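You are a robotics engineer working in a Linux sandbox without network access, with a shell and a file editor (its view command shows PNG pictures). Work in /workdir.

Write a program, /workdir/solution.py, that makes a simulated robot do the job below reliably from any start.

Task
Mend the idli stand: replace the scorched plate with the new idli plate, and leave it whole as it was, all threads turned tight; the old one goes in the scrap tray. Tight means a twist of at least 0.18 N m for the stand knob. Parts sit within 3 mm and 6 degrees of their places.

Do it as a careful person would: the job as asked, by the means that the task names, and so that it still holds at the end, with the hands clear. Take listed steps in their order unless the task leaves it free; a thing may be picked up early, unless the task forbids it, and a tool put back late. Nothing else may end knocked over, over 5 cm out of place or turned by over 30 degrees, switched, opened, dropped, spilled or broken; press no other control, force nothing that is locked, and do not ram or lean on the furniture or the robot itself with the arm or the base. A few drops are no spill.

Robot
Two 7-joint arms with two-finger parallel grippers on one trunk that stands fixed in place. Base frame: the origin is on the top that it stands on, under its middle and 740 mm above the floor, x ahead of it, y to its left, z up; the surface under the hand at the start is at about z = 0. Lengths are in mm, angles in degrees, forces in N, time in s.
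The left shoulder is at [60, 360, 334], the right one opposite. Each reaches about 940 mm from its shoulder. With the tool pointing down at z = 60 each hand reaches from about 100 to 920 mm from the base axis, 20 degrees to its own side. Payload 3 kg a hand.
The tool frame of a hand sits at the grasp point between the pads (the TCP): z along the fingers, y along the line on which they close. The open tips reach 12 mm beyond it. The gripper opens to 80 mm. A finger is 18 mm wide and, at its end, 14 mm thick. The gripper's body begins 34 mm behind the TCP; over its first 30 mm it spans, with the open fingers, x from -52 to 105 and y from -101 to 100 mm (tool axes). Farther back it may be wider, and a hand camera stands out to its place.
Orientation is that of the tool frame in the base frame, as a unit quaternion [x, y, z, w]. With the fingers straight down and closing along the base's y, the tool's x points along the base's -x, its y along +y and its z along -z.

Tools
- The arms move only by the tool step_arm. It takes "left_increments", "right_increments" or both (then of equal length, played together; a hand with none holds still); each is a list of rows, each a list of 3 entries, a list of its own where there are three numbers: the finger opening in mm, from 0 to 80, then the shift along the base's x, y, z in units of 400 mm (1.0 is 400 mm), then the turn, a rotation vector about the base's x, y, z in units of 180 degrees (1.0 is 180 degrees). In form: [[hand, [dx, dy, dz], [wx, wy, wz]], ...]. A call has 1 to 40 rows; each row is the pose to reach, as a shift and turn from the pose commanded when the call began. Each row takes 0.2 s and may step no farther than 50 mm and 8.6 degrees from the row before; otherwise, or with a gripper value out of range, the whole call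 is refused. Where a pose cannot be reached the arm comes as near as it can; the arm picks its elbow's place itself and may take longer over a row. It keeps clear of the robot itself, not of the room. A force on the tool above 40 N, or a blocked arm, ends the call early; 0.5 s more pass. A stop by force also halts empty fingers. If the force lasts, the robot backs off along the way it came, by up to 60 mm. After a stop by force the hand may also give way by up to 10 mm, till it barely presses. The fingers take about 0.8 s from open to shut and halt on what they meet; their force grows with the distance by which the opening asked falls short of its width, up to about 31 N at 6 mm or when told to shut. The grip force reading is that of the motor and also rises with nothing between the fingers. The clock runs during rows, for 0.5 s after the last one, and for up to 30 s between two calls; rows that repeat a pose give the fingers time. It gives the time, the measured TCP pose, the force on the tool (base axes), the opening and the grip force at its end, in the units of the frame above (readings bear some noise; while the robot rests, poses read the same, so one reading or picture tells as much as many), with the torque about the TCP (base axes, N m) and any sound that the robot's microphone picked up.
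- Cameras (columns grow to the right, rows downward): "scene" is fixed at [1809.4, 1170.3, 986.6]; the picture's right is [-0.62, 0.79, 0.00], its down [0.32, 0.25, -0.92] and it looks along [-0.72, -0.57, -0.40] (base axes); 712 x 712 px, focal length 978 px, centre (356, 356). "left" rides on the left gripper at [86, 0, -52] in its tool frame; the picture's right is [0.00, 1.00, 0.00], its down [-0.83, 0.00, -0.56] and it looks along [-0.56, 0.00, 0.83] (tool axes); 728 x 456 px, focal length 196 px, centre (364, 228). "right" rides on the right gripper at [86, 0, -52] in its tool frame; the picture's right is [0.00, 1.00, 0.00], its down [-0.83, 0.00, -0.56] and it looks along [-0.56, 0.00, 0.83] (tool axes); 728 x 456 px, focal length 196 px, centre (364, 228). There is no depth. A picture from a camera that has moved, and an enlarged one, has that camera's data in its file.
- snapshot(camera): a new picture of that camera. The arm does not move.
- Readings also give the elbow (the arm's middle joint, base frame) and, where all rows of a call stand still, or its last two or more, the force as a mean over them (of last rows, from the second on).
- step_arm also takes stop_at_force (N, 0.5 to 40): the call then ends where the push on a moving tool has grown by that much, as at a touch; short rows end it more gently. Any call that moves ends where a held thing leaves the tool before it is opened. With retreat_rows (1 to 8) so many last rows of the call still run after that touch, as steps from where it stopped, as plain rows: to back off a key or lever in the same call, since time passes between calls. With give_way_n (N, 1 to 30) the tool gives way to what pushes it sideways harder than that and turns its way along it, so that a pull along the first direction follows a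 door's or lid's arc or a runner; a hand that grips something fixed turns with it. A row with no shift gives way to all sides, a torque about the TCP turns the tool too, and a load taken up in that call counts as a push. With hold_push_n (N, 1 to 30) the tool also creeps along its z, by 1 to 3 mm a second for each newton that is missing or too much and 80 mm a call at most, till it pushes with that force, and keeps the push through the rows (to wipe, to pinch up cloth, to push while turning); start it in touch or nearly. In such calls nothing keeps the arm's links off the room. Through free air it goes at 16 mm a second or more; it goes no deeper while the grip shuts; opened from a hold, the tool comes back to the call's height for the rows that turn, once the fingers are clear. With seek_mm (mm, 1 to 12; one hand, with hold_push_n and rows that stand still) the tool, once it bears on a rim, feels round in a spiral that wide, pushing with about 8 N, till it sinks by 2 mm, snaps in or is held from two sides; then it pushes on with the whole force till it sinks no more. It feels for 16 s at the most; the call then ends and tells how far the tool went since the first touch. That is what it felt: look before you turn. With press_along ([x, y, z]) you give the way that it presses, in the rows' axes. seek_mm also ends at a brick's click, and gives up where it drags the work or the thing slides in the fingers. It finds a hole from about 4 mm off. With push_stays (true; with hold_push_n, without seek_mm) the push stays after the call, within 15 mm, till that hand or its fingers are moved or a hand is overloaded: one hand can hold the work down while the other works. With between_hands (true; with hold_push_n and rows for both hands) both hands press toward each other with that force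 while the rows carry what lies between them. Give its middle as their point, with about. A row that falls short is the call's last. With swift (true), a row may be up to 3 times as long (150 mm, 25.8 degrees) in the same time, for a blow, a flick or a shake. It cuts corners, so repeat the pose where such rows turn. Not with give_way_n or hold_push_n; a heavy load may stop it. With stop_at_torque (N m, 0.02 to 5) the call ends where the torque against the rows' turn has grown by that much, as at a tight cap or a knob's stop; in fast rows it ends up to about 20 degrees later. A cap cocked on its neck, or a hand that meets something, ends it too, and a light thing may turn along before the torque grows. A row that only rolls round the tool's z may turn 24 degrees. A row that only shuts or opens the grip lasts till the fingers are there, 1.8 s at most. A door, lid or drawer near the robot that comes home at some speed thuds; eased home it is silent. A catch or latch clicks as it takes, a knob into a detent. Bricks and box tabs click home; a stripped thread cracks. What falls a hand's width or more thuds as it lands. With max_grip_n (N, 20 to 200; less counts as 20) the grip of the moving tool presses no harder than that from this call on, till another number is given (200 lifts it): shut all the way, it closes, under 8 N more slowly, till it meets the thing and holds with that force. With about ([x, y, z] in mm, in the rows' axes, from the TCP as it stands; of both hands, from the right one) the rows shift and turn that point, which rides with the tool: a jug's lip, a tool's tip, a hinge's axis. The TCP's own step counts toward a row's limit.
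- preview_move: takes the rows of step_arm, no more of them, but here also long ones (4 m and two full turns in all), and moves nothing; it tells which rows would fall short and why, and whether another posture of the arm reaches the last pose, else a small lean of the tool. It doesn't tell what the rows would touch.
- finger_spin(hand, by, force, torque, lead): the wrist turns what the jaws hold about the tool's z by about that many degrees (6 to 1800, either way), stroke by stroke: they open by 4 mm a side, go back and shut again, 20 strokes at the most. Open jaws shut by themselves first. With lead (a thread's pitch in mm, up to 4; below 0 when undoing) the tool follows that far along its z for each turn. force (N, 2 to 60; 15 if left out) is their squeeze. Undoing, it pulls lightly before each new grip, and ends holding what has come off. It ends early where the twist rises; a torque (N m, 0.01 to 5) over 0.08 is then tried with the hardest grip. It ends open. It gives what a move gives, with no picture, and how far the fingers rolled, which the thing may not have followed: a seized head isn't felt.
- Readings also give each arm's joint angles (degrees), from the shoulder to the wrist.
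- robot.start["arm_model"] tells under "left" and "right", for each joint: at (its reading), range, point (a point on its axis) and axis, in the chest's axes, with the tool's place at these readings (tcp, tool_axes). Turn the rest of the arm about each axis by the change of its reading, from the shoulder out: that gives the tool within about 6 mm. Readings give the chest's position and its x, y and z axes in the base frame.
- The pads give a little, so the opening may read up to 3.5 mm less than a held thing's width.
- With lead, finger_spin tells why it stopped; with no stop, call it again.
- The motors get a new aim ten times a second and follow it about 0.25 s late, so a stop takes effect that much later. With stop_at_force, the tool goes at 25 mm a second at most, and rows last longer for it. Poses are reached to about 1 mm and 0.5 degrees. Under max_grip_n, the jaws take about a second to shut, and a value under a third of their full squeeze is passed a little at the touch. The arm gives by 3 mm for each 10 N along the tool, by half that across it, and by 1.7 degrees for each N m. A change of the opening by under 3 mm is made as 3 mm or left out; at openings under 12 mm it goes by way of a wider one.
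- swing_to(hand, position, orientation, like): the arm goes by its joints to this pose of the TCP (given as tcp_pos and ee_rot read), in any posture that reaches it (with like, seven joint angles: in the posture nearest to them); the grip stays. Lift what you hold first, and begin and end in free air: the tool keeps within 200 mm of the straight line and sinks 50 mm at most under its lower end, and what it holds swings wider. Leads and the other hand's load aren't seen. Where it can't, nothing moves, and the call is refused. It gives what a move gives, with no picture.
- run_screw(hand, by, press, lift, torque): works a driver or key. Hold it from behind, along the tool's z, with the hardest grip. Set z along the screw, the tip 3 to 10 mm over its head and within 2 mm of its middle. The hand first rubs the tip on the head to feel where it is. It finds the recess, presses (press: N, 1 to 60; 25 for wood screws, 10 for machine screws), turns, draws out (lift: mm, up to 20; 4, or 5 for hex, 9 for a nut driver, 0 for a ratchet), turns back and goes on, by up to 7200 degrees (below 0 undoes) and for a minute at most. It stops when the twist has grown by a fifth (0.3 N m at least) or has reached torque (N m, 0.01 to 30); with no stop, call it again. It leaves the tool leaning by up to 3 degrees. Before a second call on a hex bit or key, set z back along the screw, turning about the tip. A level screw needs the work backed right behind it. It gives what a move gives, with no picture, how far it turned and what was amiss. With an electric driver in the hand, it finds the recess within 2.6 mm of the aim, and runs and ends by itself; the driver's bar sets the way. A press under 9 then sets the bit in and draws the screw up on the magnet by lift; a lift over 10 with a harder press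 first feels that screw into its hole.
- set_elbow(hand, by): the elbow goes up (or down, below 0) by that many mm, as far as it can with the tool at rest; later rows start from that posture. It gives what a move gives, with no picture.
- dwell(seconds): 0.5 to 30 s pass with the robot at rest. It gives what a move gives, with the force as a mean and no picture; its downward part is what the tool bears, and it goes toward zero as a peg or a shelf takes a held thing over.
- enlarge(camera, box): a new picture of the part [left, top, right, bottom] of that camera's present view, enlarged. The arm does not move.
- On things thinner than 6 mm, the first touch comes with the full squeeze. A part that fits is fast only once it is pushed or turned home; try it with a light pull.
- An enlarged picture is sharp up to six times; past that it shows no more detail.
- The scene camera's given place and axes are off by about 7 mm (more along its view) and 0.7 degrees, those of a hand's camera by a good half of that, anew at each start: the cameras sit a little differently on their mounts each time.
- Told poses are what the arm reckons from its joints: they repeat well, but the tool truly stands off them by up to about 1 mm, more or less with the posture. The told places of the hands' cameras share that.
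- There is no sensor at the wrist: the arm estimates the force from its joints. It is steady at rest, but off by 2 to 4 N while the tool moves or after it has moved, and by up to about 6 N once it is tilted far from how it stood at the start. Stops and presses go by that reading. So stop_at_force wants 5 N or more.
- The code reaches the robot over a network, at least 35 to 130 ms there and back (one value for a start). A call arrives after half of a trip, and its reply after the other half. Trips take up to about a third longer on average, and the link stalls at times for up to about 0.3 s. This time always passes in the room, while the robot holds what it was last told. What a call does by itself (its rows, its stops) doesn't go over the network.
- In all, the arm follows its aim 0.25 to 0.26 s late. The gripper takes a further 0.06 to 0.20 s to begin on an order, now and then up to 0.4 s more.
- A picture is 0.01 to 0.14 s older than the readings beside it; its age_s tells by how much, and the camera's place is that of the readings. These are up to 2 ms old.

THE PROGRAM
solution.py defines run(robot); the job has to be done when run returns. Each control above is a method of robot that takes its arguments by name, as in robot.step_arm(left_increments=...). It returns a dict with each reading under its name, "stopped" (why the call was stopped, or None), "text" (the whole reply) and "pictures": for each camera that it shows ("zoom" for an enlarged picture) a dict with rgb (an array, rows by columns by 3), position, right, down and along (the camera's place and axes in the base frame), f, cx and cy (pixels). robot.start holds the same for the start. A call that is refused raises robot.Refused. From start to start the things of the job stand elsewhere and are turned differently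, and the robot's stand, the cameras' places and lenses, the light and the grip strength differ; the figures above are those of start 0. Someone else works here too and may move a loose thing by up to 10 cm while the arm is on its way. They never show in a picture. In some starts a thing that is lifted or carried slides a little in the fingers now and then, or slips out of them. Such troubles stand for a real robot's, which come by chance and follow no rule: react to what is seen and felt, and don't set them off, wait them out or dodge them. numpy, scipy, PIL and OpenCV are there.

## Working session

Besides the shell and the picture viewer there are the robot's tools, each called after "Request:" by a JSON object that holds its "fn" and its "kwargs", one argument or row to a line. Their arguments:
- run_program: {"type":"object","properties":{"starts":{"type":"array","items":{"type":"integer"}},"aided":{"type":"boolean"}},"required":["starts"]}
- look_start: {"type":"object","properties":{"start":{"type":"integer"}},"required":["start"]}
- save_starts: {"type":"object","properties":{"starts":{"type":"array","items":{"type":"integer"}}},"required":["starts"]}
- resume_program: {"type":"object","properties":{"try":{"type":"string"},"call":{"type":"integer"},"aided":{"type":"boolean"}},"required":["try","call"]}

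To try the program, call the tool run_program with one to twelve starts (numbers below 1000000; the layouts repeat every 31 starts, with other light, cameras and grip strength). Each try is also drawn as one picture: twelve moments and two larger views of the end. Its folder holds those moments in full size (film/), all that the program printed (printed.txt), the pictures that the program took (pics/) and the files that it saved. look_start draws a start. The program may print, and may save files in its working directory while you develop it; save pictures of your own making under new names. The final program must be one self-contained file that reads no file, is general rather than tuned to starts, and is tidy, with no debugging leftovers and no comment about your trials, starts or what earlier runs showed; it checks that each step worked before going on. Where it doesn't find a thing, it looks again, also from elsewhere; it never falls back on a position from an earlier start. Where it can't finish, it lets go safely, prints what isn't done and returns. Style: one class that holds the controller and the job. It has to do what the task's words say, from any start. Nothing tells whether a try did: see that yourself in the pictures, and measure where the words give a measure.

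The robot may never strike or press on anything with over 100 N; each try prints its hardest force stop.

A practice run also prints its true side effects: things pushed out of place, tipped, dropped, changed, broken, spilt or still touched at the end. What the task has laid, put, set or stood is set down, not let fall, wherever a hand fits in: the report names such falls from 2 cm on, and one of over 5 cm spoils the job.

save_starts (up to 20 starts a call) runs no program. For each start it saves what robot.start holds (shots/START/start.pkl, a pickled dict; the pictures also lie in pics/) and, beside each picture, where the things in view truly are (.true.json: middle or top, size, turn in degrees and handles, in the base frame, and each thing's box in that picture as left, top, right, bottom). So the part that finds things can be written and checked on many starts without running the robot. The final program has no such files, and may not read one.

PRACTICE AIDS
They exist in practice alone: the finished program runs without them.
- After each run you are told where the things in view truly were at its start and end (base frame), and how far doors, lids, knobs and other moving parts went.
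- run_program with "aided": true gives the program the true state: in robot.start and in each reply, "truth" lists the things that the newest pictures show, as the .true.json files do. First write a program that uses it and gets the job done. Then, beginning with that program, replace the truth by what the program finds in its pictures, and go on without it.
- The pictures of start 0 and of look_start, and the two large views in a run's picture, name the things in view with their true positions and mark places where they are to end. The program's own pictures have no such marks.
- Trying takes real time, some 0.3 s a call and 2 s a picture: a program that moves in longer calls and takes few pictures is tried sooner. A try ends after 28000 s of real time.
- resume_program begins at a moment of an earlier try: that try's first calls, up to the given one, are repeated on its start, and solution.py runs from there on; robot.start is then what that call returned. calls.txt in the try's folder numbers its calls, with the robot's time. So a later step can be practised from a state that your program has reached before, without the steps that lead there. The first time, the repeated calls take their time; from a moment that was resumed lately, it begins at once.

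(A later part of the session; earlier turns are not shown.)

Request:
{"fn": "run_program", "kwargs": {
  "starts": [0,3,5,8,10,12,14,16,18,23,24,27],
  "aided": true
}}

```text
start 0: the program ran to its end; ended at 2567 s after 1356 calls; force stops 0; side effects: none; picture: runs/078_start0/film.png
truly, at the start (base frame, mm): idli stand foot middle [372.0, -166.0, 82.0], turned 34.0 degrees; idli plate middle [221.0, -155.0, 21.0], turned 91.0 degrees; idli plate middle [372.0, -165.0, 69.0], turned 94.0 degrees; idli plate middle [371.0, -165.0, 99.0], turned 34.0 degrees; idli plate middle [371.0, -165.0, 129.0], turned 94.0 degrees; stand knob middle [372.0, -166.0, 163.0], turned 34.0 degrees; scorched plate middle [372.0, -166.0, 39.0], turned 34.0 degrees; scrap top [196.0, 125.0, 4.0], turned 11.0 degrees
truly, at the end (base frame, mm): idli stand foot middle [363.0, -169.0, 82.0], turned 51.0 degrees; idli plate middle [356.0, -153.0, 115.0], turned 50.0 degrees; idli plate middle [250.0, -469.0, 21.0], turned 113.0 degrees; idli plate middle [411.0, 220.0, 21.0], turned 112.0 degrees; idli plate middle [400.0, -370.0, 21.0], turned 113.0 degrees; stand knob middle [390.0, 41.0, 13.0], turned 117.0 degrees; scorched plate middle [194.0, 128.0, 25.0], turned 33.0 degrees; scrap top [195.0, 127.0, 4.0], turned 11.0 degrees; idli stand leaflet middle [-207.0, 43.0, 133.0], turned 83.0 degrees
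unstack: the right hand stopped in row 17 (right hand): the held thing left the tool; the commanded pose is now the measured one
restack: the right hand stopped in row 5 (right hand): the held thing left the tool; the commanded pose is now the measured one
inject 18
restack: something is under what the right hand is setting down
recover: the left hand stopped (left hand): the arm was blocked (arm near the robot's body); the commanded pose is now the measured one
recover: the left hand stopped (left hand): the arm was blocked; the commanded pose is now the measured one
recover: the left hand stopped (left hand): the arm was blocked; the commanded pose is now the measured one
recover: the left hand stopped (left hand): the arm was blocked (hand on something outside); the commanded pose is now the measured one
recover: the left hand stopped (left hand): the arm was blocked (hand on something outside); the commanded pose is now the measured one
recover: the left hand stopped (left hand): the arm was blocked; the commanded pose is now the measured one
recover: the left hand stopped (left hand): the arm was blocked (hand on something outside); the commanded pose is now the measured one
recover: the left hand stopped (left hand): the arm was blocked; the commanded pose is now the measured one
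recover: the left hand stopped (left hand): the arm was blocked; the commanded pose is now the measured one
recover: the left hand stopped (left hand): the arm was blocked (forearm on something outside); the commanded pose is now the measured one
too many troubles

start 3: the program ran to its end; ended at 2613 s after 1324 calls; force stops 0; side effects: none; picture: runs/078_start3/film.png
truly, at the start (base frame, mm): idli stand foot middle [369.0, 232.0, 82.0], turned -36.0 degrees; idli plate middle [245.0, 368.0, 21.0], turned -78.0 degrees; idli plate middle [369.0, 232.0, 69.0], turned 24.0 degrees; idli plate middle [368.0, 232.0, 99.0], turned -36.0 degrees; idli plate middle [369.0, 232.0, 129.0], turned 24.0 degrees; stand knob middle [369.0, 232.0, 163.0], turned -36.0 degrees; scorched plate middle [369.0, 232.0, 39.0], turned -36.0 degrees; scrap top [270.0, -13.0, 4.0], turned -89.0 degrees; idli stand leaflet middle [660.0, 242.0, 133.0], turned -85.0 degrees; scrap tray middle [270.0, -13.0, 14.0], turned -89.0 degrees
truly, at the end (base frame, mm): idli stand foot middle [372.0, 235.0, 82.0], turned -29.0 degrees; idli plate middle [373.0, 218.0, 38.0], turned -29.0 degrees; idli plate middle [372.0, 218.0, 135.0], turned 30.0 degrees; idli plate middle [251.0, 570.0, 21.0], turned 2.0 degrees; idli plate middle [401.0, 459.0, 21.0], turned 28.0 degrees; stand knob middle [490.0, 60.0, 13.0], turned 55.0 degrees; scorched plate middle [271.0, -13.0, 25.0], turned -28.0 degrees; scrap top [270.0, -13.0, 4.0], turned -89.0 degrees; scrap tray middle [270.0, -13.0, 14.0], turned -89.0 degrees
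inject 28
restack: the rod has met the plate beside its bore
inject 40
restack: the rod has met the plate beside its bore
inject 18
restack: something is under what the left hand is setting down
restack: something is under what the left hand is setting down
recover: the stand is nowhere to be seen
recover: the stand is nowhere to be seen
recover: the stand is nowhere to be seen
recover: the stand is nowhere to be seen
recover: the stand is nowhere to be seen
recover: the stand is nowhere to be seen
recover: the stand is nowhere to be seen
recover: the stand is nowhere to be seen
recover: the stand is nowhere to be seen
too many troubles

start 5: the program ran to its end; ended at 1343 s after 891 calls; force stops 0; side effects: none; picture: runs/078_start5/film.png
truly, at the start (base frame, mm): idli stand foot middle [236.0, 135.0, 82.0], turned -109.0 degrees; idli plate middle [337.0, 285.0, 21.0], turned -91.0 degrees; idli plate middle [237.0, 135.0, 69.0], turned -49.0 degrees; idli plate middle [237.0, 135.0, 99.0], turned -109.0 degrees; idli plate middle [237.0, 135.0, 129.0], turned -49.0 degrees; stand knob middle [236.0, 135.0, 163.0], turned -109.0 degrees; scorched plate middle [236.0, 135.0, 39.0], turned -109.0 degrees; idli stand leaflet middle [649.0, 159.0, 133.0], turned -97.0 degrees; scrap tray middle [273.0, -131.0, 14.0], turned -82.0 degrees
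truly, at the end (base frame, mm): idli stand foot middle [242.0, 133.0, 82.0], turned -101.0 degrees; idli plate middle [241.0, 132.0, 39.0], turned 139.0 degrees; idli plate middle [242.0, 132.0, 69.0], turned -41.0 degrees; idli plate middle [511.0, -170.0, 21.0], turned -101.0 degrees; idli plate middle [380.0, 460.0, 21.0], turned -46.0 degrees; stand knob middle [431.0, 60.0, 13.0], turned -17.0 degrees; scorched plate middle [274.0, -130.0, 25.0], turned -105.0 degrees; scrap top [273.0, -131.0, 4.0], turned -82.0 degrees; scrap tray middle [273.0, -131.0, 14.0], turned -82.0 degrees; idli stand leaflet middle [649.0, 159.0, 133.0], turned -97.0 degrees
inject 100
restack: something is under what the left hand is setting down
inject 40
restack: the bore does not find the rod
inject 72
restack: the rod has met the plate beside its bore
all trials done

start 8: the program ran to its end; ended at 1330 s after 925 calls; force stops 0; side effects: none; picture: runs/078_start8/film.png
truly, at the start (base frame, mm): idli stand foot middle [359.0, 176.0, 82.0], turned 21.0 degrees; idli plate middle [242.0, 323.0, 21.0], turned -115.0 degrees; idli plate middle [360.0, 177.0, 69.0], turned 86.0 degrees; idli plate middle [360.0, 177.0, 99.0], turned 27.0 degrees; idli plate middle [359.0, 177.0, 129.0], turned 87.0 degrees; stand knob middle [359.0, 176.0, 163.0], turned 14.0 degrees; scorched plate middle [359.0, 177.0, 39.0], turned 33.0 degrees; scrap top [298.0, -146.0, 4.0], turned -106.0 degrees; idli stand leaflet middle [653.0, 180.0, 133.0], turned -87.0 degrees; scrap tray middle [298.0, -146.0, 14.0], turned -106.0 degrees
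truly, at the end (base frame, mm): idli stand foot middle [362.0, 179.0, 82.0], turned 24.0 degrees; idli plate middle [362.0, 178.0, 39.0], turned -90.0 degrees; idli plate middle [361.0, 178.0, 69.0], turned 90.0 degrees; idli plate middle [279.0, 550.0, 21.0], turned 60.0 degrees; idli plate middle [400.0, 410.0, 21.0], turned 90.0 degrees; stand knob middle [459.0, 2.0, 13.0], turned 102.0 degrees; scorched plate middle [298.0, -146.0, 25.0], turned 30.0 degrees; scrap top [298.0, -146.0, 4.0], turned -106.0 degrees; idli stand leaflet middle [653.0, 180.0, 133.0], turned -87.0 degrees; scrap tray middle [298.0, -146.0, 14.0], turned -106.0 degrees
inject 72
restack: the rod has met the plate beside its bore
inject 18
restack: the bore does not find the rod
inject 40
restack: the rod has met the plate beside its bore
all trials done

start 10: the program ran to its end; ended at 1232 s after 870 calls; force stops 0; side effects: none; picture: runs/078_start10/film.png
truly, at the start (base frame, mm): idli stand foot middle [270.0, 24.0, 82.0], turned -108.0 degrees; idli plate middle [414.0, 283.0, 21.0], turned -101.0 degrees; idli plate middle [270.0, 24.0, 69.0], turned -48.0 degrees; idli plate middle [271.0, 25.0, 99.0], turned -108.0 degrees; idli plate middle [271.0, 24.0, 129.0], turned -48.0 degrees; stand knob middle [270.0, 24.0, 163.0], turned -108.0 degrees; scorched plate middle [270.0, 24.0, 39.0], turned -108.0 degrees; scrap top [259.0, -218.0, 4.0], turned -103.0 degrees; idli stand leaflet middle [655.0, -40.0, 133.0], turned -84.0 degrees
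truly, at the end (base frame, mm): idli stand foot middle [254.0, 18.0, 82.0], turned -103.0 degrees; idli plate middle [254.0, 18.0, 39.0], turned -107.0 degrees; idli plate middle [254.0, 18.0, 69.0], turned -47.0 degrees; idli plate middle [330.0, 450.0, 21.0], turned -76.0 degrees; idli plate middle [480.0, -311.0, 21.0], turned -46.0 degrees; stand knob middle [449.0, 130.0, 13.0], turned -80.0 degrees; scorched plate middle [260.0, -218.0, 25.0], turned -106.0 degrees; scrap top [259.0, -218.0, 4.0], turned -103.0 degrees; scrap tray middle [259.0, -218.0, 14.0], turned -103.0 degrees; idli stand leaflet middle [655.0, -40.0, 133.0], turned -84.0 degrees
inject 72
restack: the rod has met the plate beside its bore
inject 18
restack: the rod has met the plate beside its bore
inject 40
restack: something is under what the right hand is setting down
all trials done

start 12: the program ran to its end; ended at 1250 s after 850 calls; force stops 3, the hardest at 59 N; side effects: none; picture: runs/078_start12/film.png
truly, at the start (base frame, mm): idli stand foot middle [394.0, 87.0, 82.0], turned -44.0 degrees; idli plate middle [359.0, 315.0, 21.0], turned -98.0 degrees; idli plate middle [394.0, 87.0, 69.0], turned 16.0 degrees; idli plate middle [394.0, 87.0, 99.0], turned -44.0 degrees; idli plate middle [395.0, 88.0, 129.0], turned 16.0 degrees; stand knob middle [394.0, 87.0, 163.0], turned -44.0 degrees; scorched plate middle [394.0, 87.0, 39.0], turned -44.0 degrees; scrap top [386.0, -179.0, 4.0], turned -88.0 degrees; idli stand leaflet middle [648.0, 62.0, 133.0], turned -98.0 degrees; scrap tray middle [386.0, -179.0, 14.0], turned -88.0 degrees
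truly, at the end (base frame, mm): idli stand foot middle [394.0, 93.0, 82.0], turned -38.0 degrees; idli plate middle [388.0, -10.0, 32.0], turned -158.0 degrees; idli plate middle [386.0, -8.0, 62.0], turned 21.0 degrees; idli plate middle [171.0, 169.0, 21.0], turned -9.0 degrees; idli plate middle [210.0, -11.0, 21.0], turned 19.0 degrees; stand knob middle [491.0, 380.0, 13.0], turned 42.0 degrees; scorched plate middle [385.0, -178.0, 25.0], turned -32.0 degrees; scrap top [386.0, -179.0, 4.0], turned -88.0 degrees; idli stand leaflet middle [648.0, 62.0, 133.0], turned -98.0 degrees; scrap tray middle [386.0, -179.0, 14.0], turned -88.0 degrees
inject 40
restack: the bore does not find the rod
inject 72
restack: the rod has met the plate beside its bore
inject 100
restack: something is under what the left hand is setting down
all trials done

start 14: the program ran to its end; ended at 1454 s after 1039 calls; force stops 0; side effects: none; picture: runs/078_start14/film.png
truly, at the start (base frame, mm): idli stand foot middle [327.0, 170.0, 82.0], turned -68.0 degrees; idli plate middle [243.0, 323.0, 21.0], turned -89.0 degrees; idli plate middle [327.0, 170.0, 69.0], turned -8.0 degrees; idli plate middle [327.0, 170.0, 99.0], turned -68.0 degrees; idli plate middle [327.0, 170.0, 129.0], turned -8.0 degrees; stand knob middle [327.0, 170.0, 163.0], turned -68.0 degrees; scorched plate middle [327.0, 170.0, 39.0], turned -68.0 degrees; scrap top [330.0, -95.0, 4.0], turned -95.0 degrees; idli stand leaflet middle [608.0, -22.0, 133.0], turned -75.0 degrees; scrap tray middle [330.0, -95.0, 14.0], turned -95.0 degrees
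truly, at the end (base frame, mm): idli stand foot middle [329.0, 170.0, 82.0], turned -62.0 degrees; idli plate middle [329.0, 170.0, 39.0], turned -63.0 degrees; idli plate middle [329.0, 171.0, 69.0], turned -3.0 degrees; idli plate middle [470.0, 590.0, 21.0], turned -2.0 degrees; idli plate middle [319.0, 490.0, 21.0], turned 118.0 degrees; stand knob middle [509.0, 321.0, 13.0], turned -9.0 degrees; scorched plate middle [331.0, -96.0, 25.0], turned -61.0 degrees; scrap top [330.0, -95.0, 4.0], turned -95.0 degrees; scrap tray middle [330.0, -95.0, 14.0], turned -95.0 degrees; idli stand leaflet middle [608.0, -22.0, 133.0], turned -75.0 degrees
inject 18
restack: the bore does not find the rod
inject 100
restack: the stand is not as it was left
inject 55
restack: the bore does not find the rod
all trials done

start 16: the program ran to its end; ended at 1421 s after 928 calls; force stops 0; side effects: none; picture: runs/078_start16/film.png
truly, at the start (base frame, mm): idli stand foot middle [329.0, 85.0, 82.0], turned -77.0 degrees; idli plate middle [230.0, 220.0, 21.0], turned -83.0 degrees; idli plate middle [329.0, 85.0, 69.0], turned -17.0 degrees; idli plate middle [329.0, 86.0, 99.0], turned -77.0 degrees; idli plate middle [329.0, 86.0, 129.0], turned -17.0 degrees; stand knob middle [329.0, 85.0, 163.0], turned -77.0 degrees; scorched plate middle [329.0, 85.0, 39.0], turned -77.0 degrees; scrap top [353.0, -223.0, 4.0], turned -56.0 degrees; idli stand leaflet middle [575.0, 177.0, 133.0], turned -99.0 degrees; scrap tray middle [353.0, -223.0, 14.0], turned -56.0 degrees
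truly, at the end (base frame, mm): idli stand foot middle [331.0, 82.0, 82.0], turned -69.0 degrees; idli plate middle [331.0, 81.0, 39.0], turned 171.0 degrees; idli plate middle [330.0, 82.0, 69.0], turned -9.0 degrees; idli plate middle [181.0, -60.0, 21.0], turned -9.0 degrees; idli plate middle [331.0, 500.0, 21.0], turned 82.0 degrees; stand knob middle [381.0, 330.0, 13.0], turned 8.0 degrees; scorched plate middle [353.0, -222.0, 25.0], turned -105.0 degrees; scrap top [353.0, -223.0, 4.0], turned -56.0 degrees; idli stand leaflet middle [575.0, 177.0, 133.0], turned -99.0 degrees; scrap tray middle [353.0, -223.0, 14.0], turned -56.0 degrees
inject 55
restack: the rod has met the plate beside its bore
inject 72
restack: the rod has met the plate beside its bore
inject 28
restack: the bore does not find the rod
all trials done

start 18: the program ran to its end; ended at 2723 s after 1518 calls; force stops 1, the hardest at 40 N; side effects: none; picture: runs/078_start18/film.png
truly, at the start (base frame, mm): idli stand foot middle [226.0, -209.0, 82.0], turned 76.0 degrees; idli plate middle [272.0, -361.0, 21.0], turned 71.0 degrees; idli plate middle [226.0, -209.0, 69.0], turned 136.0 degrees; idli plate middle [226.0, -209.0, 99.0], turned 76.0 degrees; idli plate middle [225.0, -209.0, 129.0], turned 136.0 degrees; stand knob middle [226.0, -209.0, 163.0], turned 76.0 degrees; scorched plate middle [226.0, -209.0, 39.0], turned 76.0 degrees; scrap top [299.0, 118.0, 4.0], turned 71.0 degrees; scrap tray middle [299.0, 118.0, 14.0], turned 71.0 degrees
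truly, at the end (base frame, mm): idli stand foot middle [223.0, -208.0, 82.0], turned 80.0 degrees; idli plate middle [225.0, -191.0, 129.0], turned 82.0 degrees; idli plate middle [259.0, -561.0, 21.0], turned 106.0 degrees; idli plate middle [429.0, -471.0, 21.0], turned 79.0 degrees; idli plate middle [430.0, -250.0, 21.0], turned 80.0 degrees; stand knob middle [351.0, -89.0, 13.0], turned 166.0 degrees; scorched plate middle [297.0, 118.0, 25.0], turned 81.0 degrees; scrap top [299.0, 118.0, 4.0], turned 71.0 degrees; idli stand leaflet middle [-216.0, -84.0, 133.0], turned 82.0 degrees
restack: the fingers missed the new plate
inject 100
restack: the stand is not as it was left
inject 55
restack: the rod has met the plate beside its bore
inject 18
restack: something is under what the left hand is setting down
recover: the right hand stopped (right hand): the force on the tool passed its limit at 40 N (the readings are from after the stop); the commanded pose is now the measured one
recover: the right hand stopped (right hand): the arm was blocked; the commanded pose is now the measured one
recover: the right hand stopped (right hand): the arm was blocked; the commanded pose is now the measured one
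recover: the right hand stopped (right hand): the arm was blocked (hand on something outside); the commanded pose is now the measured one
recover: the left hand stopped (left hand): the arm was blocked; the commanded pose is now the measured one
recover: the right hand stopped (right hand): the arm was blocked (hand on something outside); the commanded pose is now the measured one
recover: the right hand stopped (right hand): the arm was blocked; the commanded pose is now the measured one
recover: the right hand stopped (right hand): the arm was blocked; the commanded pose is now the measured one
recover: the right hand stopped (right hand): the arm was blocked; the commanded pose is now the measured one
too many troubles

start 23: the program ran to its end; ended at 2261 s after 1143 calls; force stops 0; side effects: none; picture: runs/078_start23/film.png
truly, at the start (base frame, mm): idli stand foot middle [363.0, 197.0, 82.0], turned -41.0 degrees; idli plate middle [292.0, 335.0, 21.0], turned -70.0 degrees; idli plate middle [363.0, 197.0, 69.0], turned 19.0 degrees; idli plate middle [363.0, 197.0, 99.0], turned -41.0 degrees; idli plate middle [363.0, 197.0, 129.0], turned 19.0 degrees; stand knob middle [363.0, 197.0, 163.0], turned -41.0 degrees; scorched plate middle [363.0, 197.0, 39.0], turned -41.0 degrees; scrap top [377.0, -65.0, 4.0], turned -107.0 degrees; idli stand leaflet middle [666.0, 215.0, 133.0], turned -95.0 degrees; scrap tray middle [377.0, -65.0, 14.0], turned -107.0 degrees
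truly, at the end (base frame, mm): idli stand foot middle [370.0, 206.0, 82.0], turned -30.0 degrees; idli plate middle [365.0, 165.0, 76.0], turned -18.0 degrees; idli plate middle [420.0, 649.0, 21.0], turned 30.0 degrees; idli plate middle [270.0, 549.0, 21.0], turned -4.0 degrees; idli plate middle [439.0, 470.0, 21.0], turned 30.0 degrees; stand knob middle [240.0, 80.0, 13.0], turned 49.0 degrees; scorched plate middle [378.0, -67.0, 25.0], turned -25.0 degrees; scrap top [377.0, -65.0, 4.0], turned -107.0 degrees; scrap tray middle [377.0, -65.0, 14.0], turned -107.0 degrees
inject 100
restack: the stand is not as it was left
restack: the right hand stopped in row 6 (right hand): the held thing left the tool; the commanded pose is now the measured one
inject 40
restack: something is under what the left hand is setting down
recover: the plate is nowhere to be seen
recover: the plate is nowhere to be seen
recover: the plate is nowhere to be seen
recover: the plate is nowhere to be seen
recover: the plate is nowhere to be seen
recover: the plate is nowhere to be seen
recover: the plate is nowhere to be seen
recover: the plate is nowhere to be seen
recover: the plate is nowhere to be seen
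recover: the plate is nowhere to be seen
too many troubles

start 24: the program ran to its end; ended at 1290 s after 895 calls; force stops 0; side effects: none; picture: runs/078_start24/film.png
truly, at the start (base frame, mm): idli stand foot middle [361.0, 207.0, 82.0], turned -49.0 degrees; idli plate middle [301.0, 394.0, 21.0], turned -80.0 degrees; idli plate middle [361.0, 207.0, 69.0], turned 11.0 degrees; idli plate middle [361.0, 208.0, 99.0], turned -49.0 degrees; idli plate middle [361.0, 208.0, 129.0], turned 11.0 degrees; stand knob middle [361.0, 207.0, 163.0], turned -49.0 degrees; scorched plate middle [361.0, 207.0, 39.0], turned -49.0 degrees; idli stand leaflet middle [617.0, 180.0, 133.0], turned -81.0 degrees; scrap tray middle [208.0, -83.0, 14.0], turned -69.0 degrees
truly, at the end (base frame, mm): idli stand foot middle [364.0, 213.0, 82.0], turned -38.0 degrees; idli plate middle [364.0, 213.0, 39.0], turned -37.0 degrees; idli plate middle [364.0, 213.0, 69.0], turned 24.0 degrees; idli plate middle [160.0, 161.0, 21.0], turned -8.0 degrees; idli plate middle [440.0, -130.0, 21.0], turned -9.0 degrees; stand knob middle [390.0, 21.0, 13.0], turned 42.0 degrees; idli stand leaflet middle [617.0, 180.0, 133.0], turned -81.0 degrees; scrap tray middle [208.0, -83.0, 14.0], turned -69.0 degrees
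inject 55
restack: the rod has met the plate beside its bore
inject 72
restack: the rod has met the plate beside its bore
inject 18
restack: the rod has met the plate beside its bore
all trials done

start 27: the program ran to its end; ended at 1474 s after 949 calls; force stops 0; side effects: none; picture: runs/078_start27/film.png
truly, at the start (base frame, mm): idli stand foot middle [225.0, 187.0, 82.0], turned -98.0 degrees; idli plate middle [315.0, 406.0, 21.0], turned -75.0 degrees; idli plate middle [225.0, 187.0, 69.0], turned -38.0 degrees; idli plate middle [225.0, 187.0, 99.0], turned -98.0 degrees; idli plate middle [226.0, 187.0, 129.0], turned -38.0 degrees; stand knob middle [225.0, 187.0, 163.0], turned -98.0 degrees; scorched plate middle [225.0, 187.0, 39.0], turned -98.0 degrees; scrap top [268.0, -116.0, 4.0], turned -95.0 degrees; idli stand leaflet middle [632.0, 131.0, 133.0], turned -103.0 degrees; scrap tray middle [268.0, -116.0, 14.0], turned -95.0 degrees
truly, at the end (base frame, mm): idli stand foot middle [227.0, 187.0, 82.0], turned -97.0 degrees; idli plate middle [226.0, 187.0, 39.0], turned -97.0 degrees; idli plate middle [226.0, 187.0, 69.0], turned -36.0 degrees; idli plate middle [430.0, 260.0, 21.0], turned 24.0 degrees; idli plate middle [451.0, 530.0, 21.0], turned -36.0 degrees; stand knob middle [379.0, 51.0, 13.0], turned -10.0 degrees; scorched plate middle [269.0, -116.0, 25.0], turned -103.0 degrees; scrap top [268.0, -116.0, 4.0], turned -95.0 degrees; scrap tray middle [268.0, -116.0, 14.0], turned -95.0 degrees; idli stand leaflet middle [632.0, 131.0, 133.0], turned -103.0 degrees
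inject 55
restack: the rod has met the plate beside its bore
restack: the new plate is not where it was
inject 40
restack: the bore does not find the rod
inject 72
restack: the rod has met the plate beside its bore
all trials done
```

```bash
cd /workdir; for n in 0 18; do echo "=== $n"; grep -v "TRUTH \|twist\|see_knob" runs/078_start$n/log.txt | awk '/INJECT 18/{f=1} f' | head -34 | cut -c1-240; done; for n in 12 23; do echo "=== $n"; grep -v "TRUTH \|twist\|see_knob" runs/078_start$n/log.txt | tac | awk '{print} /INJECT/{exit}' | tac | head -26 | cut -c1-220; done
```

```text
=== 0
 470  728.6 . INJECT 18 [-14.  11.]
 471  728.6 . see_held r -> <-25.6 -0.0 29.4 y90.5 t138.0> q0.72 <223.3 -152.3 181.3 y-0.4 t0.2>
 474  732.0 . see_held r -> <-25.8 -0.3 29.5 y90.5 t138.1> q0.67 <355.5 -154.6 180.9 y-37.3 t0.4>
 477  734.6 . STOP step_arm right [356.2, -154.6, 194.4] F [1.4, 0.2, 0.3] M [-0.08, 0.08, -0.22] w 20.2 stopped in row 4 (right hand): the force on the tool changed by as much as was asked; the commanded pose now l {}
 483  740.3 . STOP step_arm right [357.5, -153.3, 192.9] F [2.7, -0.4, -0.4] M [0.23, 0.29, -0.38] w 20.2 stopped in row 5 (right hand): the force on the tool changed by as much as was asked; the commanded pose now l {}
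 492  748.7 . STOP step_arm right [356.5, -152.9, 194.3] F [1.6, 0.6, -1.2] M [0.02, 0.19, -0.12] w 20.2 stopped in row 4 (right hand): the force on the tool changed by as much as was asked; the commanded pose now l {}
 501  757.0 . STOP step_arm right [354.6, -153.8, 194.2] F [0.0, 0.5, -3.0] M [-0.11, 0.33, -0.28] w 20.2 stopped in row 4 (right hand): the force on the tool changed by as much as was asked; the commanded pose now l {}
 509  764.5 . STOP step_arm right [355.0, -154.8, 190.0] F [-2.3, -0.2, -1.6] M [0.0, 0.1, 0.04] w 20.2 stopped in row 5 (right hand): the force on the tool changed by as much as was asked; the commanded pose now l {}
 518  773.4 . STOP step_arm right [355.5, -155.0, 191.2] F [0.1, -0.1, -0.5] M [0.39, 0.19, -0.23] w 20.2 stopped in row 4 (right hand): the force on the tool changed by as much as was asked; the commanded pose now l {}
 527  784.1 . thread r <355.6 -154.2 57.2 y52.9 t138.1> 134 -> None <356.5 -154.7 181.5 y53.2 t138.0> 20.2 25.5
 528  784.1 . see_held r -> <-25.8 -0.5 29.2 y90.0 t138.0> q0.66 <356.6 -155.3 142.5 y-36.9 t0.2>
 529  784.1 . STOP step_arm right [356.3, -154.6, 177.3] F [-0.2, -0.5, -1.6] M [0.01, 0.29, -0.11] w 20.2 stopped in row 4 (right hand): the force on the tool changed by as much as was asked; the commanded pose now l {}
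 530  785.6 . STOP step_arm right [356.8, -153.6, 176.2] F [0.0, 0.2, 0.3] M [0.1, 0.05, 0.03] w 20.2 stopped in row 4 (right hand): the force on the tool changed by as much as was asked; the commanded pose now l {}
 531  787.0 . STOP step_arm right [356.3, -154.1, 176.3] F [-0.9, -0.8, -0.2] M [0.07, 0.14, -0.05] w 20.2 stopped in row 4 (right hand): the force on the tool changed by as much as was asked; the commanded pose now l {}
 531  788.3 . ! restack RuntimeError('something is under what the right hand is setting down') at ['restack', 'set_down'] <356.3 -154.1 176.3 y53.2 t138.0> 20.2
 531  788.3 > recover
 532  788.3 . STOP step_arm right [356.5, -153.6, 175.7] F [-1.0, -0.2, 0.6] M [0.28, 0.1, -0.23] w 20.2 stopped in row 4 (right hand): the force on the tool changed by as much as was asked; the commanded pose now l {}
 533  789.7 . STOP step_arm right [357.1, -153.8, 175.3] F [-1.0, -0.8, 0.0] M [0.18, -0.07, -0.15] w 20.2 stopped in row 4 (right hand): the force on the tool changed by as much as was asked; the commanded pose now l {}
 542  799.4 . see_stand r -> None <369.4 -166.1 0.0 y-0.0 t0.0> False q0.17
 542  799.4 . > search_stand
 553  827.3 . . see_stand r -> None <369.4 -166.1 0.0 y-0.0 t0.0> False q0.83
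 556  833.7 . . see_stand r -> None <369.4 -166.1 0.0 y-0.0 t0.0> False q0.69
 559  840.3 . . see_stand r -> None <369.4 -166.1 0.0 y-0.0 t0.0> False q0.24
 564  847.6 . . see_stand r -> None <369.4 -166.1 0.0 y-0.0 t0.0> False q0.84
 567  853.1 . . see_stand r -> None <369.4 -166.1 0.0 y-0.0 t0.0> False q0.96
 570  856.5 . . see_stand r -> None <369.4 -166.1 0.0 y-0.0 t0.0> False q0.26
 578  876.8 . . see_stand l -> None <369.4 -166.1 0.0 y-0.0 t0.0> False q0.16
 581  883.4 . . see_stand l -> None <369.4 -166.1 0.0 y-0.0 t0.0> False q0.90
 584  886.8 . . see_stand l -> None <369.4 -166.1 0.0 y-0.0 t0.0> False q0.29
 592  904.5 . . see_stand r -> None <369.4 -166.1 0.0 y-0.0 t0.0> False q0.08
 595  908.2 . . see_stand r -> None <369.4 -166.1 0.0 y-0.0 t0.0> False q0.14
 598  915.6 . . see_stand r -> None <369.4 -166.1 0.0 y-0.0 t0.0> False q0.08
 606  935.6 . . see_stand l -> None <369.4 -166.1 0.0 y-0.0 t0.0> False q0.19
 609  942.7 . . see_stand l -> None <369.4 -166.1 0.0 y-0.0 t0.0> False q0.93
=== 18
 713 1096.0 . INJECT 18 [ 0. 18.]
 714 1096.0 . see_held l -> <-25.7 -0.3 31.1 y5.8 t137.8> q0.62 <389.6 340.1 179.7 y-7.8 t0.2>
 718 1107.1 . see_held l -> <-26.7 -0.2 29.9 y0.4 t137.7> q0.65 <223.2 -189.6 179.4 y-2.5 t0.1>
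 726 1114.2 . STOP step_arm left [221.7, -189.9, 192.9] F [-0.3, -1.2, -3.1] M [-0.04, -0.03, -0.05] w 20.3 stopped in row 6 (left hand): the force on the tool changed by as much as was asked; the commanded pose now li {}
 735 1123.1 . STOP step_arm left [223.3, -189.4, 192.8] F [0.9, -1.5, -3.7] M [0.09, -0.01, -0.07] w 20.3 stopped in row 5 (left hand): the force on the tool changed by as much as was asked; the commanded pose now li {}
 744 1131.7 . STOP step_arm left [221.5, -189.3, 193.0] F [2.5, -0.5, -3.1] M [0.04, 0.19, 0.11] w 20.3 stopped in row 5 (left hand): the force on the tool changed by as much as was asked; the commanded pose now li {}
 750 1137.6 . STOP step_arm left [220.6, -189.7, 192.9] F [0.3, -0.7, -4.0] M [0.05, 0.02, 0.01] w 20.3 stopped in row 5 (left hand): the force on the tool changed by as much as was asked; the commanded pose now li {}
 759 1146.2 . STOP step_arm left [220.3, -191.0, 192.7] F [2.6, -1.4, -4.2] M [0.03, 0.22, -0.02] w 20.3 stopped in row 5 (left hand): the force on the tool changed by as much as was asked; the commanded pose now li {}
 768 1154.7 . STOP step_arm left [221.6, -190.9, 193.2] F [1.2, -1.5, -4.0] M [0.06, 0.08, -0.11] w 20.3 stopped in row 5 (left hand): the force on the tool changed by as much as was asked; the commanded pose now li {}
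 774 1162.6 . thread l <221.5 -189.7 58.1 y-8.9 t137.7> 134 -> None <223.4 -190.8 183.3 y-8.6 t137.7> 20.3 29.9
 775 1162.6 . see_held l -> <-27.0 -0.0 30.1 y0.4 t137.6> q0.64 <223.1 -191.0 142.9 y-9.3 t0.2>
 776 1162.6 . STOP step_arm left [223.3, -190.9, 178.8] F [-0.4, -1.5, -4.6] M [0.11, 0.05, 0.03] w 20.3 stopped in row 4 (left hand): the force on the tool changed by as much as was asked; the commanded pose now li {}
 777 1164.2 . STOP step_arm left [223.2, -191.4, 178.6] F [-0.5, -1.8, -4.0] M [0.04, 0.1, 0.09] w 20.3 stopped in row 3 (left hand): the force on the tool changed by as much as was asked; the commanded pose now li {}
 778 1165.5 . STOP step_arm left [223.2, -191.2, 178.5] F [-0.3, -1.6, -2.9] M [0.08, 0.03, 0.0] w 20.3 stopped in row 5 (left hand): the force on the tool changed by as much as was asked; the commanded pose now li {}
 778 1167.0 . ! restack RuntimeError('something is under what the left hand is setting down') at ['restack', 'set_down'] <223.2 -191.2 178.5 y-8.8 t137.7> 20.3
 778 1167.0 > recover
 779 1167.0 . STOP step_arm left [223.3, -190.8, 178.5] F [0.5, -0.7, -2.0] M [0.03, 0.06, -0.02] w 20.3 stopped in row 4 (left hand): the force on the tool changed by as much as was asked; the commanded pose now li {}
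 780 1168.2 . STOP step_arm left [223.3, -190.7, 178.5] F [0.9, -0.6, -2.8] M [0.02, 0.09, 0.0] w 20.3 stopped in row 5 (left hand): the force on the tool changed by as much as was asked; the commanded pose now li {}
 789 1182.0 . see_stand l -> None <221.0 -208.0 0.0 y-0.0 t0.0> False q0.17
 789 1182.0 . > search_stand
 797 1200.9 . . see_stand r -> None <221.0 -208.0 0.0 y-0.0 t0.0> False q0.95
 800 1206.7 . . see_stand r -> None <221.0 -208.0 0.0 y-0.0 t0.0> False q0.25
 803 1211.2 . . see_stand r -> None <221.0 -208.0 0.0 y-0.0 t0.0> False q0.19
 808 1218.1 . . see_stand r -> None <221.0 -208.0 0.0 y-0.0 t0.0> False q0.96
 811 1224.4 . . see_stand r -> None <221.0 -208.0 0.0 y-0.0 t0.0> False q0.22
 814 1231.6 . . see_stand r -> None <221.0 -208.0 0.0 y-0.0 t0.0> False q0.96
 822 1249.0 . . see_stand l -> None <221.0 -208.0 0.0 y-0.0 t0.0> False q0.16
 825 1252.7 . . see_stand l -> None <221.0 -208.0 0.0 y-0.0 t0.0> False q0.25
 828 1258.0 . . see_stand l -> None <221.0 -208.0 0.0 y-0.0 t0.0> False q0.08
 836 1278.3 . . see_stand r -> None <221.0 -208.0 0.0 y-0.0 t0.0> False q0.17
 839 1281.7 . . see_stand r -> None <221.0 -208.0 0.0 y-0.0 t0.0> False q0.13
 842 1284.9 . . see_stand r -> None <221.0 -208.0 0.0 y-0.0 t0.0> False q0.08
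 850 1307.9 . . see_stand l -> None <221.0 -208.0 0.0 y-0.0 t0.0> False q0.10
 858 1329.0 . . see_stand r -> None <221.0 -208.0 0.0 y-0.0 t0.0> False q0.11
=== 12
 772 1139.2 . INJECT 100 [  -7. -100.]
 773 1139.2 . see_held r -> <-25.5 0.7 31.2 y178.9 t137.7> q0.72 <340.6 -409.6 179.6 y-133.6 t0.1>
 776 1147.0 . see_held r -> <-25.6 0.4 30.5 y179.0 t137.6> q0.74 <385.2 -10.0 179.6 y-8.5 t0.5>
 784 1156.1 . thread r <384.7 -9.5 57.8 y170.6 t137.6> 134 -> None <385.4 -9.8 182.2 y170.8 t137.4> 21.5 31.8
 785 1156.1 . see_held r -> <-25.6 0.4 31.0 y179.0 t137.7> q0.72 <387.4 -10.4 142.1 y-8.0 t0.3>
 792 1167.6 . see_stand r -> 1 <386.8 -11.3 11.1 y-7.9 t4.5> False q0.93
 793 1167.6 > restack
 802 1186.5 . set_out l -> (<389.4 500.7 41.8 y75.0 t138.0>,<386.8 -10.2 93.0 y75.6 t138.0>) [ 29  -2  13 144  70  40  60]
 803 1186.5 . see_stand l -> 1 <386.2 -10.8 10.9 y-8.1 t4.5> False q0.94
 806 1193.3 . see_lying l plate 2 110 -> <389.4 500.2 0.4 y51.1 t0.2> q0.89
 809 1196.2 . see_lying l plate 2 20 -> <389.8 500.0 -0.2 y51.1 t0.2> q0.91
 817 1205.0 . close_on l plate 2 (18,24) -> None <390.2 502.0 37.8 y75.1 t138.0> 21.1 30.0
 821 1209.9 . see_held l -> <-23.7 0.7 29.5 y17.9 t138.0> q0.68 <389.8 499.9 182.7 y51.2 t0.2>
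 824 1219.3 . see_held l -> <-23.6 0.4 29.2 y17.9 t138.2> q0.62 <386.3 -9.4 182.2 y51.6 t0.2>
 832 1228.4 . thread l <386.7 -7.9 85.5 y75.4 t138.2> 104 -> None <386.5 -8.0 180.1 y75.6 t138.6> 21.1 30.1
 833 1228.4 . see_held l -> <-23.6 0.4 29.1 y18.0 t138.1> q0.63 <386.0 -9.5 142.7 y51.7 t0.5>
 834 1228.4 . STOP step_arm left [386.6, -7.5, 109.0] F [0.0, -2.4, -3.4] M [-0.04, 0.03, -0.24] w 21.1 stopped in row 12 (left hand): the force on the tool passed its limit at 40 N (the readings are from after the {}
 834 1228.4 . EXTRA {'stops so far': '1, the hardest at 40 N'}
 835 1232.5 . STOP step_arm left [385.5, -8.6, 110.4] F [0.1, -4.9, -0.2] M [0.38, -0.16, -0.08] w 21.1 stopped in row 2 (left hand): the force on the tool changed by as much as was asked; the commanded pose now li {}
 835 1232.5 . EXTRA {'stops so far': '1, the hardest at 40 N'}
 836 1233.6 . STOP step_arm left [386.1, -7.1, 107.7] F [1.4, -1.6, -2.7] M [0.24, -0.1, 0.04] w 21.1 stopped in row 1 (left hand): the force on the tool passed its limit at 59 N (the readings are from after the  {}
 836 1233.6 . EXTRA {'stops so far': '2, the hardest at 59 N'}
 837 1234.2 . STOP step_arm left [385.1, -8.9, 109.6] F [3.1, -2.7, -0.9] M [0.23, 0.16, -0.14] w 21.1 stopped in row 3 (left hand): the force on the tool passed its limit at 53 N (the readings are from after the  {}
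 837 1234.2 . EXTRA {'stops so far': '3, the hardest at 59 N'}
 837 1235.2 . ! restack RuntimeError('something is under what the left hand is setting down') at ['restack', 'set_down'] <385.1 -8.9 109.6 y75.8 t140.4> 21.1
 837 1235.2 > recover
=== 23
 559  859.8 . INJECT 40 [  3. -40.]
 560  859.8 . see_held l -> <-24.9 1.0 30.6 y-88.2 t137.9> q0.63 <132.6 166.4 180.0 y-1.2 t0.2>
 563  865.0 . see_held l -> <-25.4 0.8 30.8 y-82.8 t138.2> q0.60 <368.2 160.5 179.9 y-4.2 t0.3>
 571  872.6 . STOP step_arm left [367.4, 158.0, 194.0] F [0.8, -0.8, -0.6] M [-0.11, -0.17, -0.05] w 20.2 stopped in row 4 (left hand): the force on the tool changed by as much as was asked; the commanded pose now li {}
 580  881.0 . STOP step_arm left [368.6, 159.0, 192.7] F [0.3, -0.7, -1.0] M [0.06, 0.06, -0.24] w 20.2 stopped in row 4 (left hand): the force on the tool changed by as much as was asked; the commanded pose now li {}
 586  886.9 . STOP step_arm left [366.9, 159.8, 189.4] F [0.3, -1.3, -0.7] M [0.25, -0.14, 0.04] w 20.2 stopped in row 6 (left hand): the force on the tool changed by as much as was asked; the commanded pose now li {}
 594  895.2 . STOP step_arm left [366.8, 159.7, 187.5] F [0.1, -1.7, -0.6] M [0.15, -0.02, -0.03] w 20.2 stopped in row 6 (left hand): the force on the tool changed by as much as was asked; the commanded pose now li {}
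 603  904.4 . STOP step_arm left [366.2, 157.8, 185.9] F [0.4, -1.8, -0.4] M [0.28, 0.1, -0.02] w 20.2 stopped in row 7 (left hand): the force on the tool changed by as much as was asked; the commanded pose now li {}
 603  906.3 . thread l <367.7 158.4 57.9 y-84.4 t138.2> 134 -> None <366.2 157.8 185.9 y-84.0 t137.9> 20.2 26.4
 604  906.3 . see_held l -> <-25.4 0.8 30.8 y-82.8 t138.2> q0.15 <366.9 159.7 146.0 y0.6 t0.3>
 605  906.3 . STOP step_arm left [365.8, 156.5, 92.8] F [0.1, -2.4, 0.2] M [0.15, -0.18, 0.1] w 20.2 stopped in row 15 (left hand): the force on the tool changed by as much as was asked; the commanded pose now l {}
 606  912.1 . STOP step_arm left [366.1, 156.5, 92.7] F [0.1, -1.2, 2.2] M [0.0, -0.28, 0.19] w 20.2 stopped in row 2 (left hand): the force on the tool changed by as much as was asked; the commanded pose now li {}
 607  913.2 . STOP step_arm left [365.9, 156.4, 92.7] F [-0.2, -0.7, 1.4] M [0.03, -0.23, 0.14] w 20.2 stopped in row 3 (left hand): the force on the tool changed by as much as was asked; the commanded pose now li {}
 607  914.5 . ! restack RuntimeError('something is under what the left hand is setting down') at ['restack', 'set_down'] <365.9 156.4 92.7 y-84.1 t138.0> 20.2
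 607  914.5 > recover
 608  914.5 . STOP step_arm left [366.5, 157.0, 92.9] F [0.2, -2.0, 0.6] M [0.17, -0.25, 0.12] w 20.2 stopped in row 2 (left hand): the force on the tool changed by as much as was asked; the commanded pose now li {}
 609  915.5 . STOP step_arm left [366.5, 156.9, 92.8] F [0.4, -1.8, 0.9] M [0.14, -0.23, 0.15] w 20.2 stopped in row 3 (left hand): the force on the tool changed by as much as was asked; the commanded pose now li {}
 618  926.1 . see_stand l -> None <365.2 200.0 0.0 y-0.0 t0.0> False q0.13
 618  926.1 . > search_stand
 623  935.6 . . see_stand l -> None <365.2 200.0 0.0 y-0.0 t0.0> False q0.16
 626  939.4 . . see_stand l -> None <365.2 200.0 0.0 y-0.0 t0.0> False q0.10
 634  961.8 . . see_stand r -> 0 <369.7 205.8 0.0 y-0.0 t0.0> False q0.66
 634  961.8 . > search_plate
 683 1099.8 . . ! search_plate RuntimeError('the plate is nowhere to be seen') at ['search_plate', 'search'] <54.6 240.7 379.6 y-90.0 t145.8> 80.0
 683 1099.8 . ! recover RuntimeError('the plate is nowhere to be seen') at ['recover', 'search_plate', 'search'] <54.6 240.7 379.6 y-90.0 t145.8> 80.0
 683 1099.8 > recover
```

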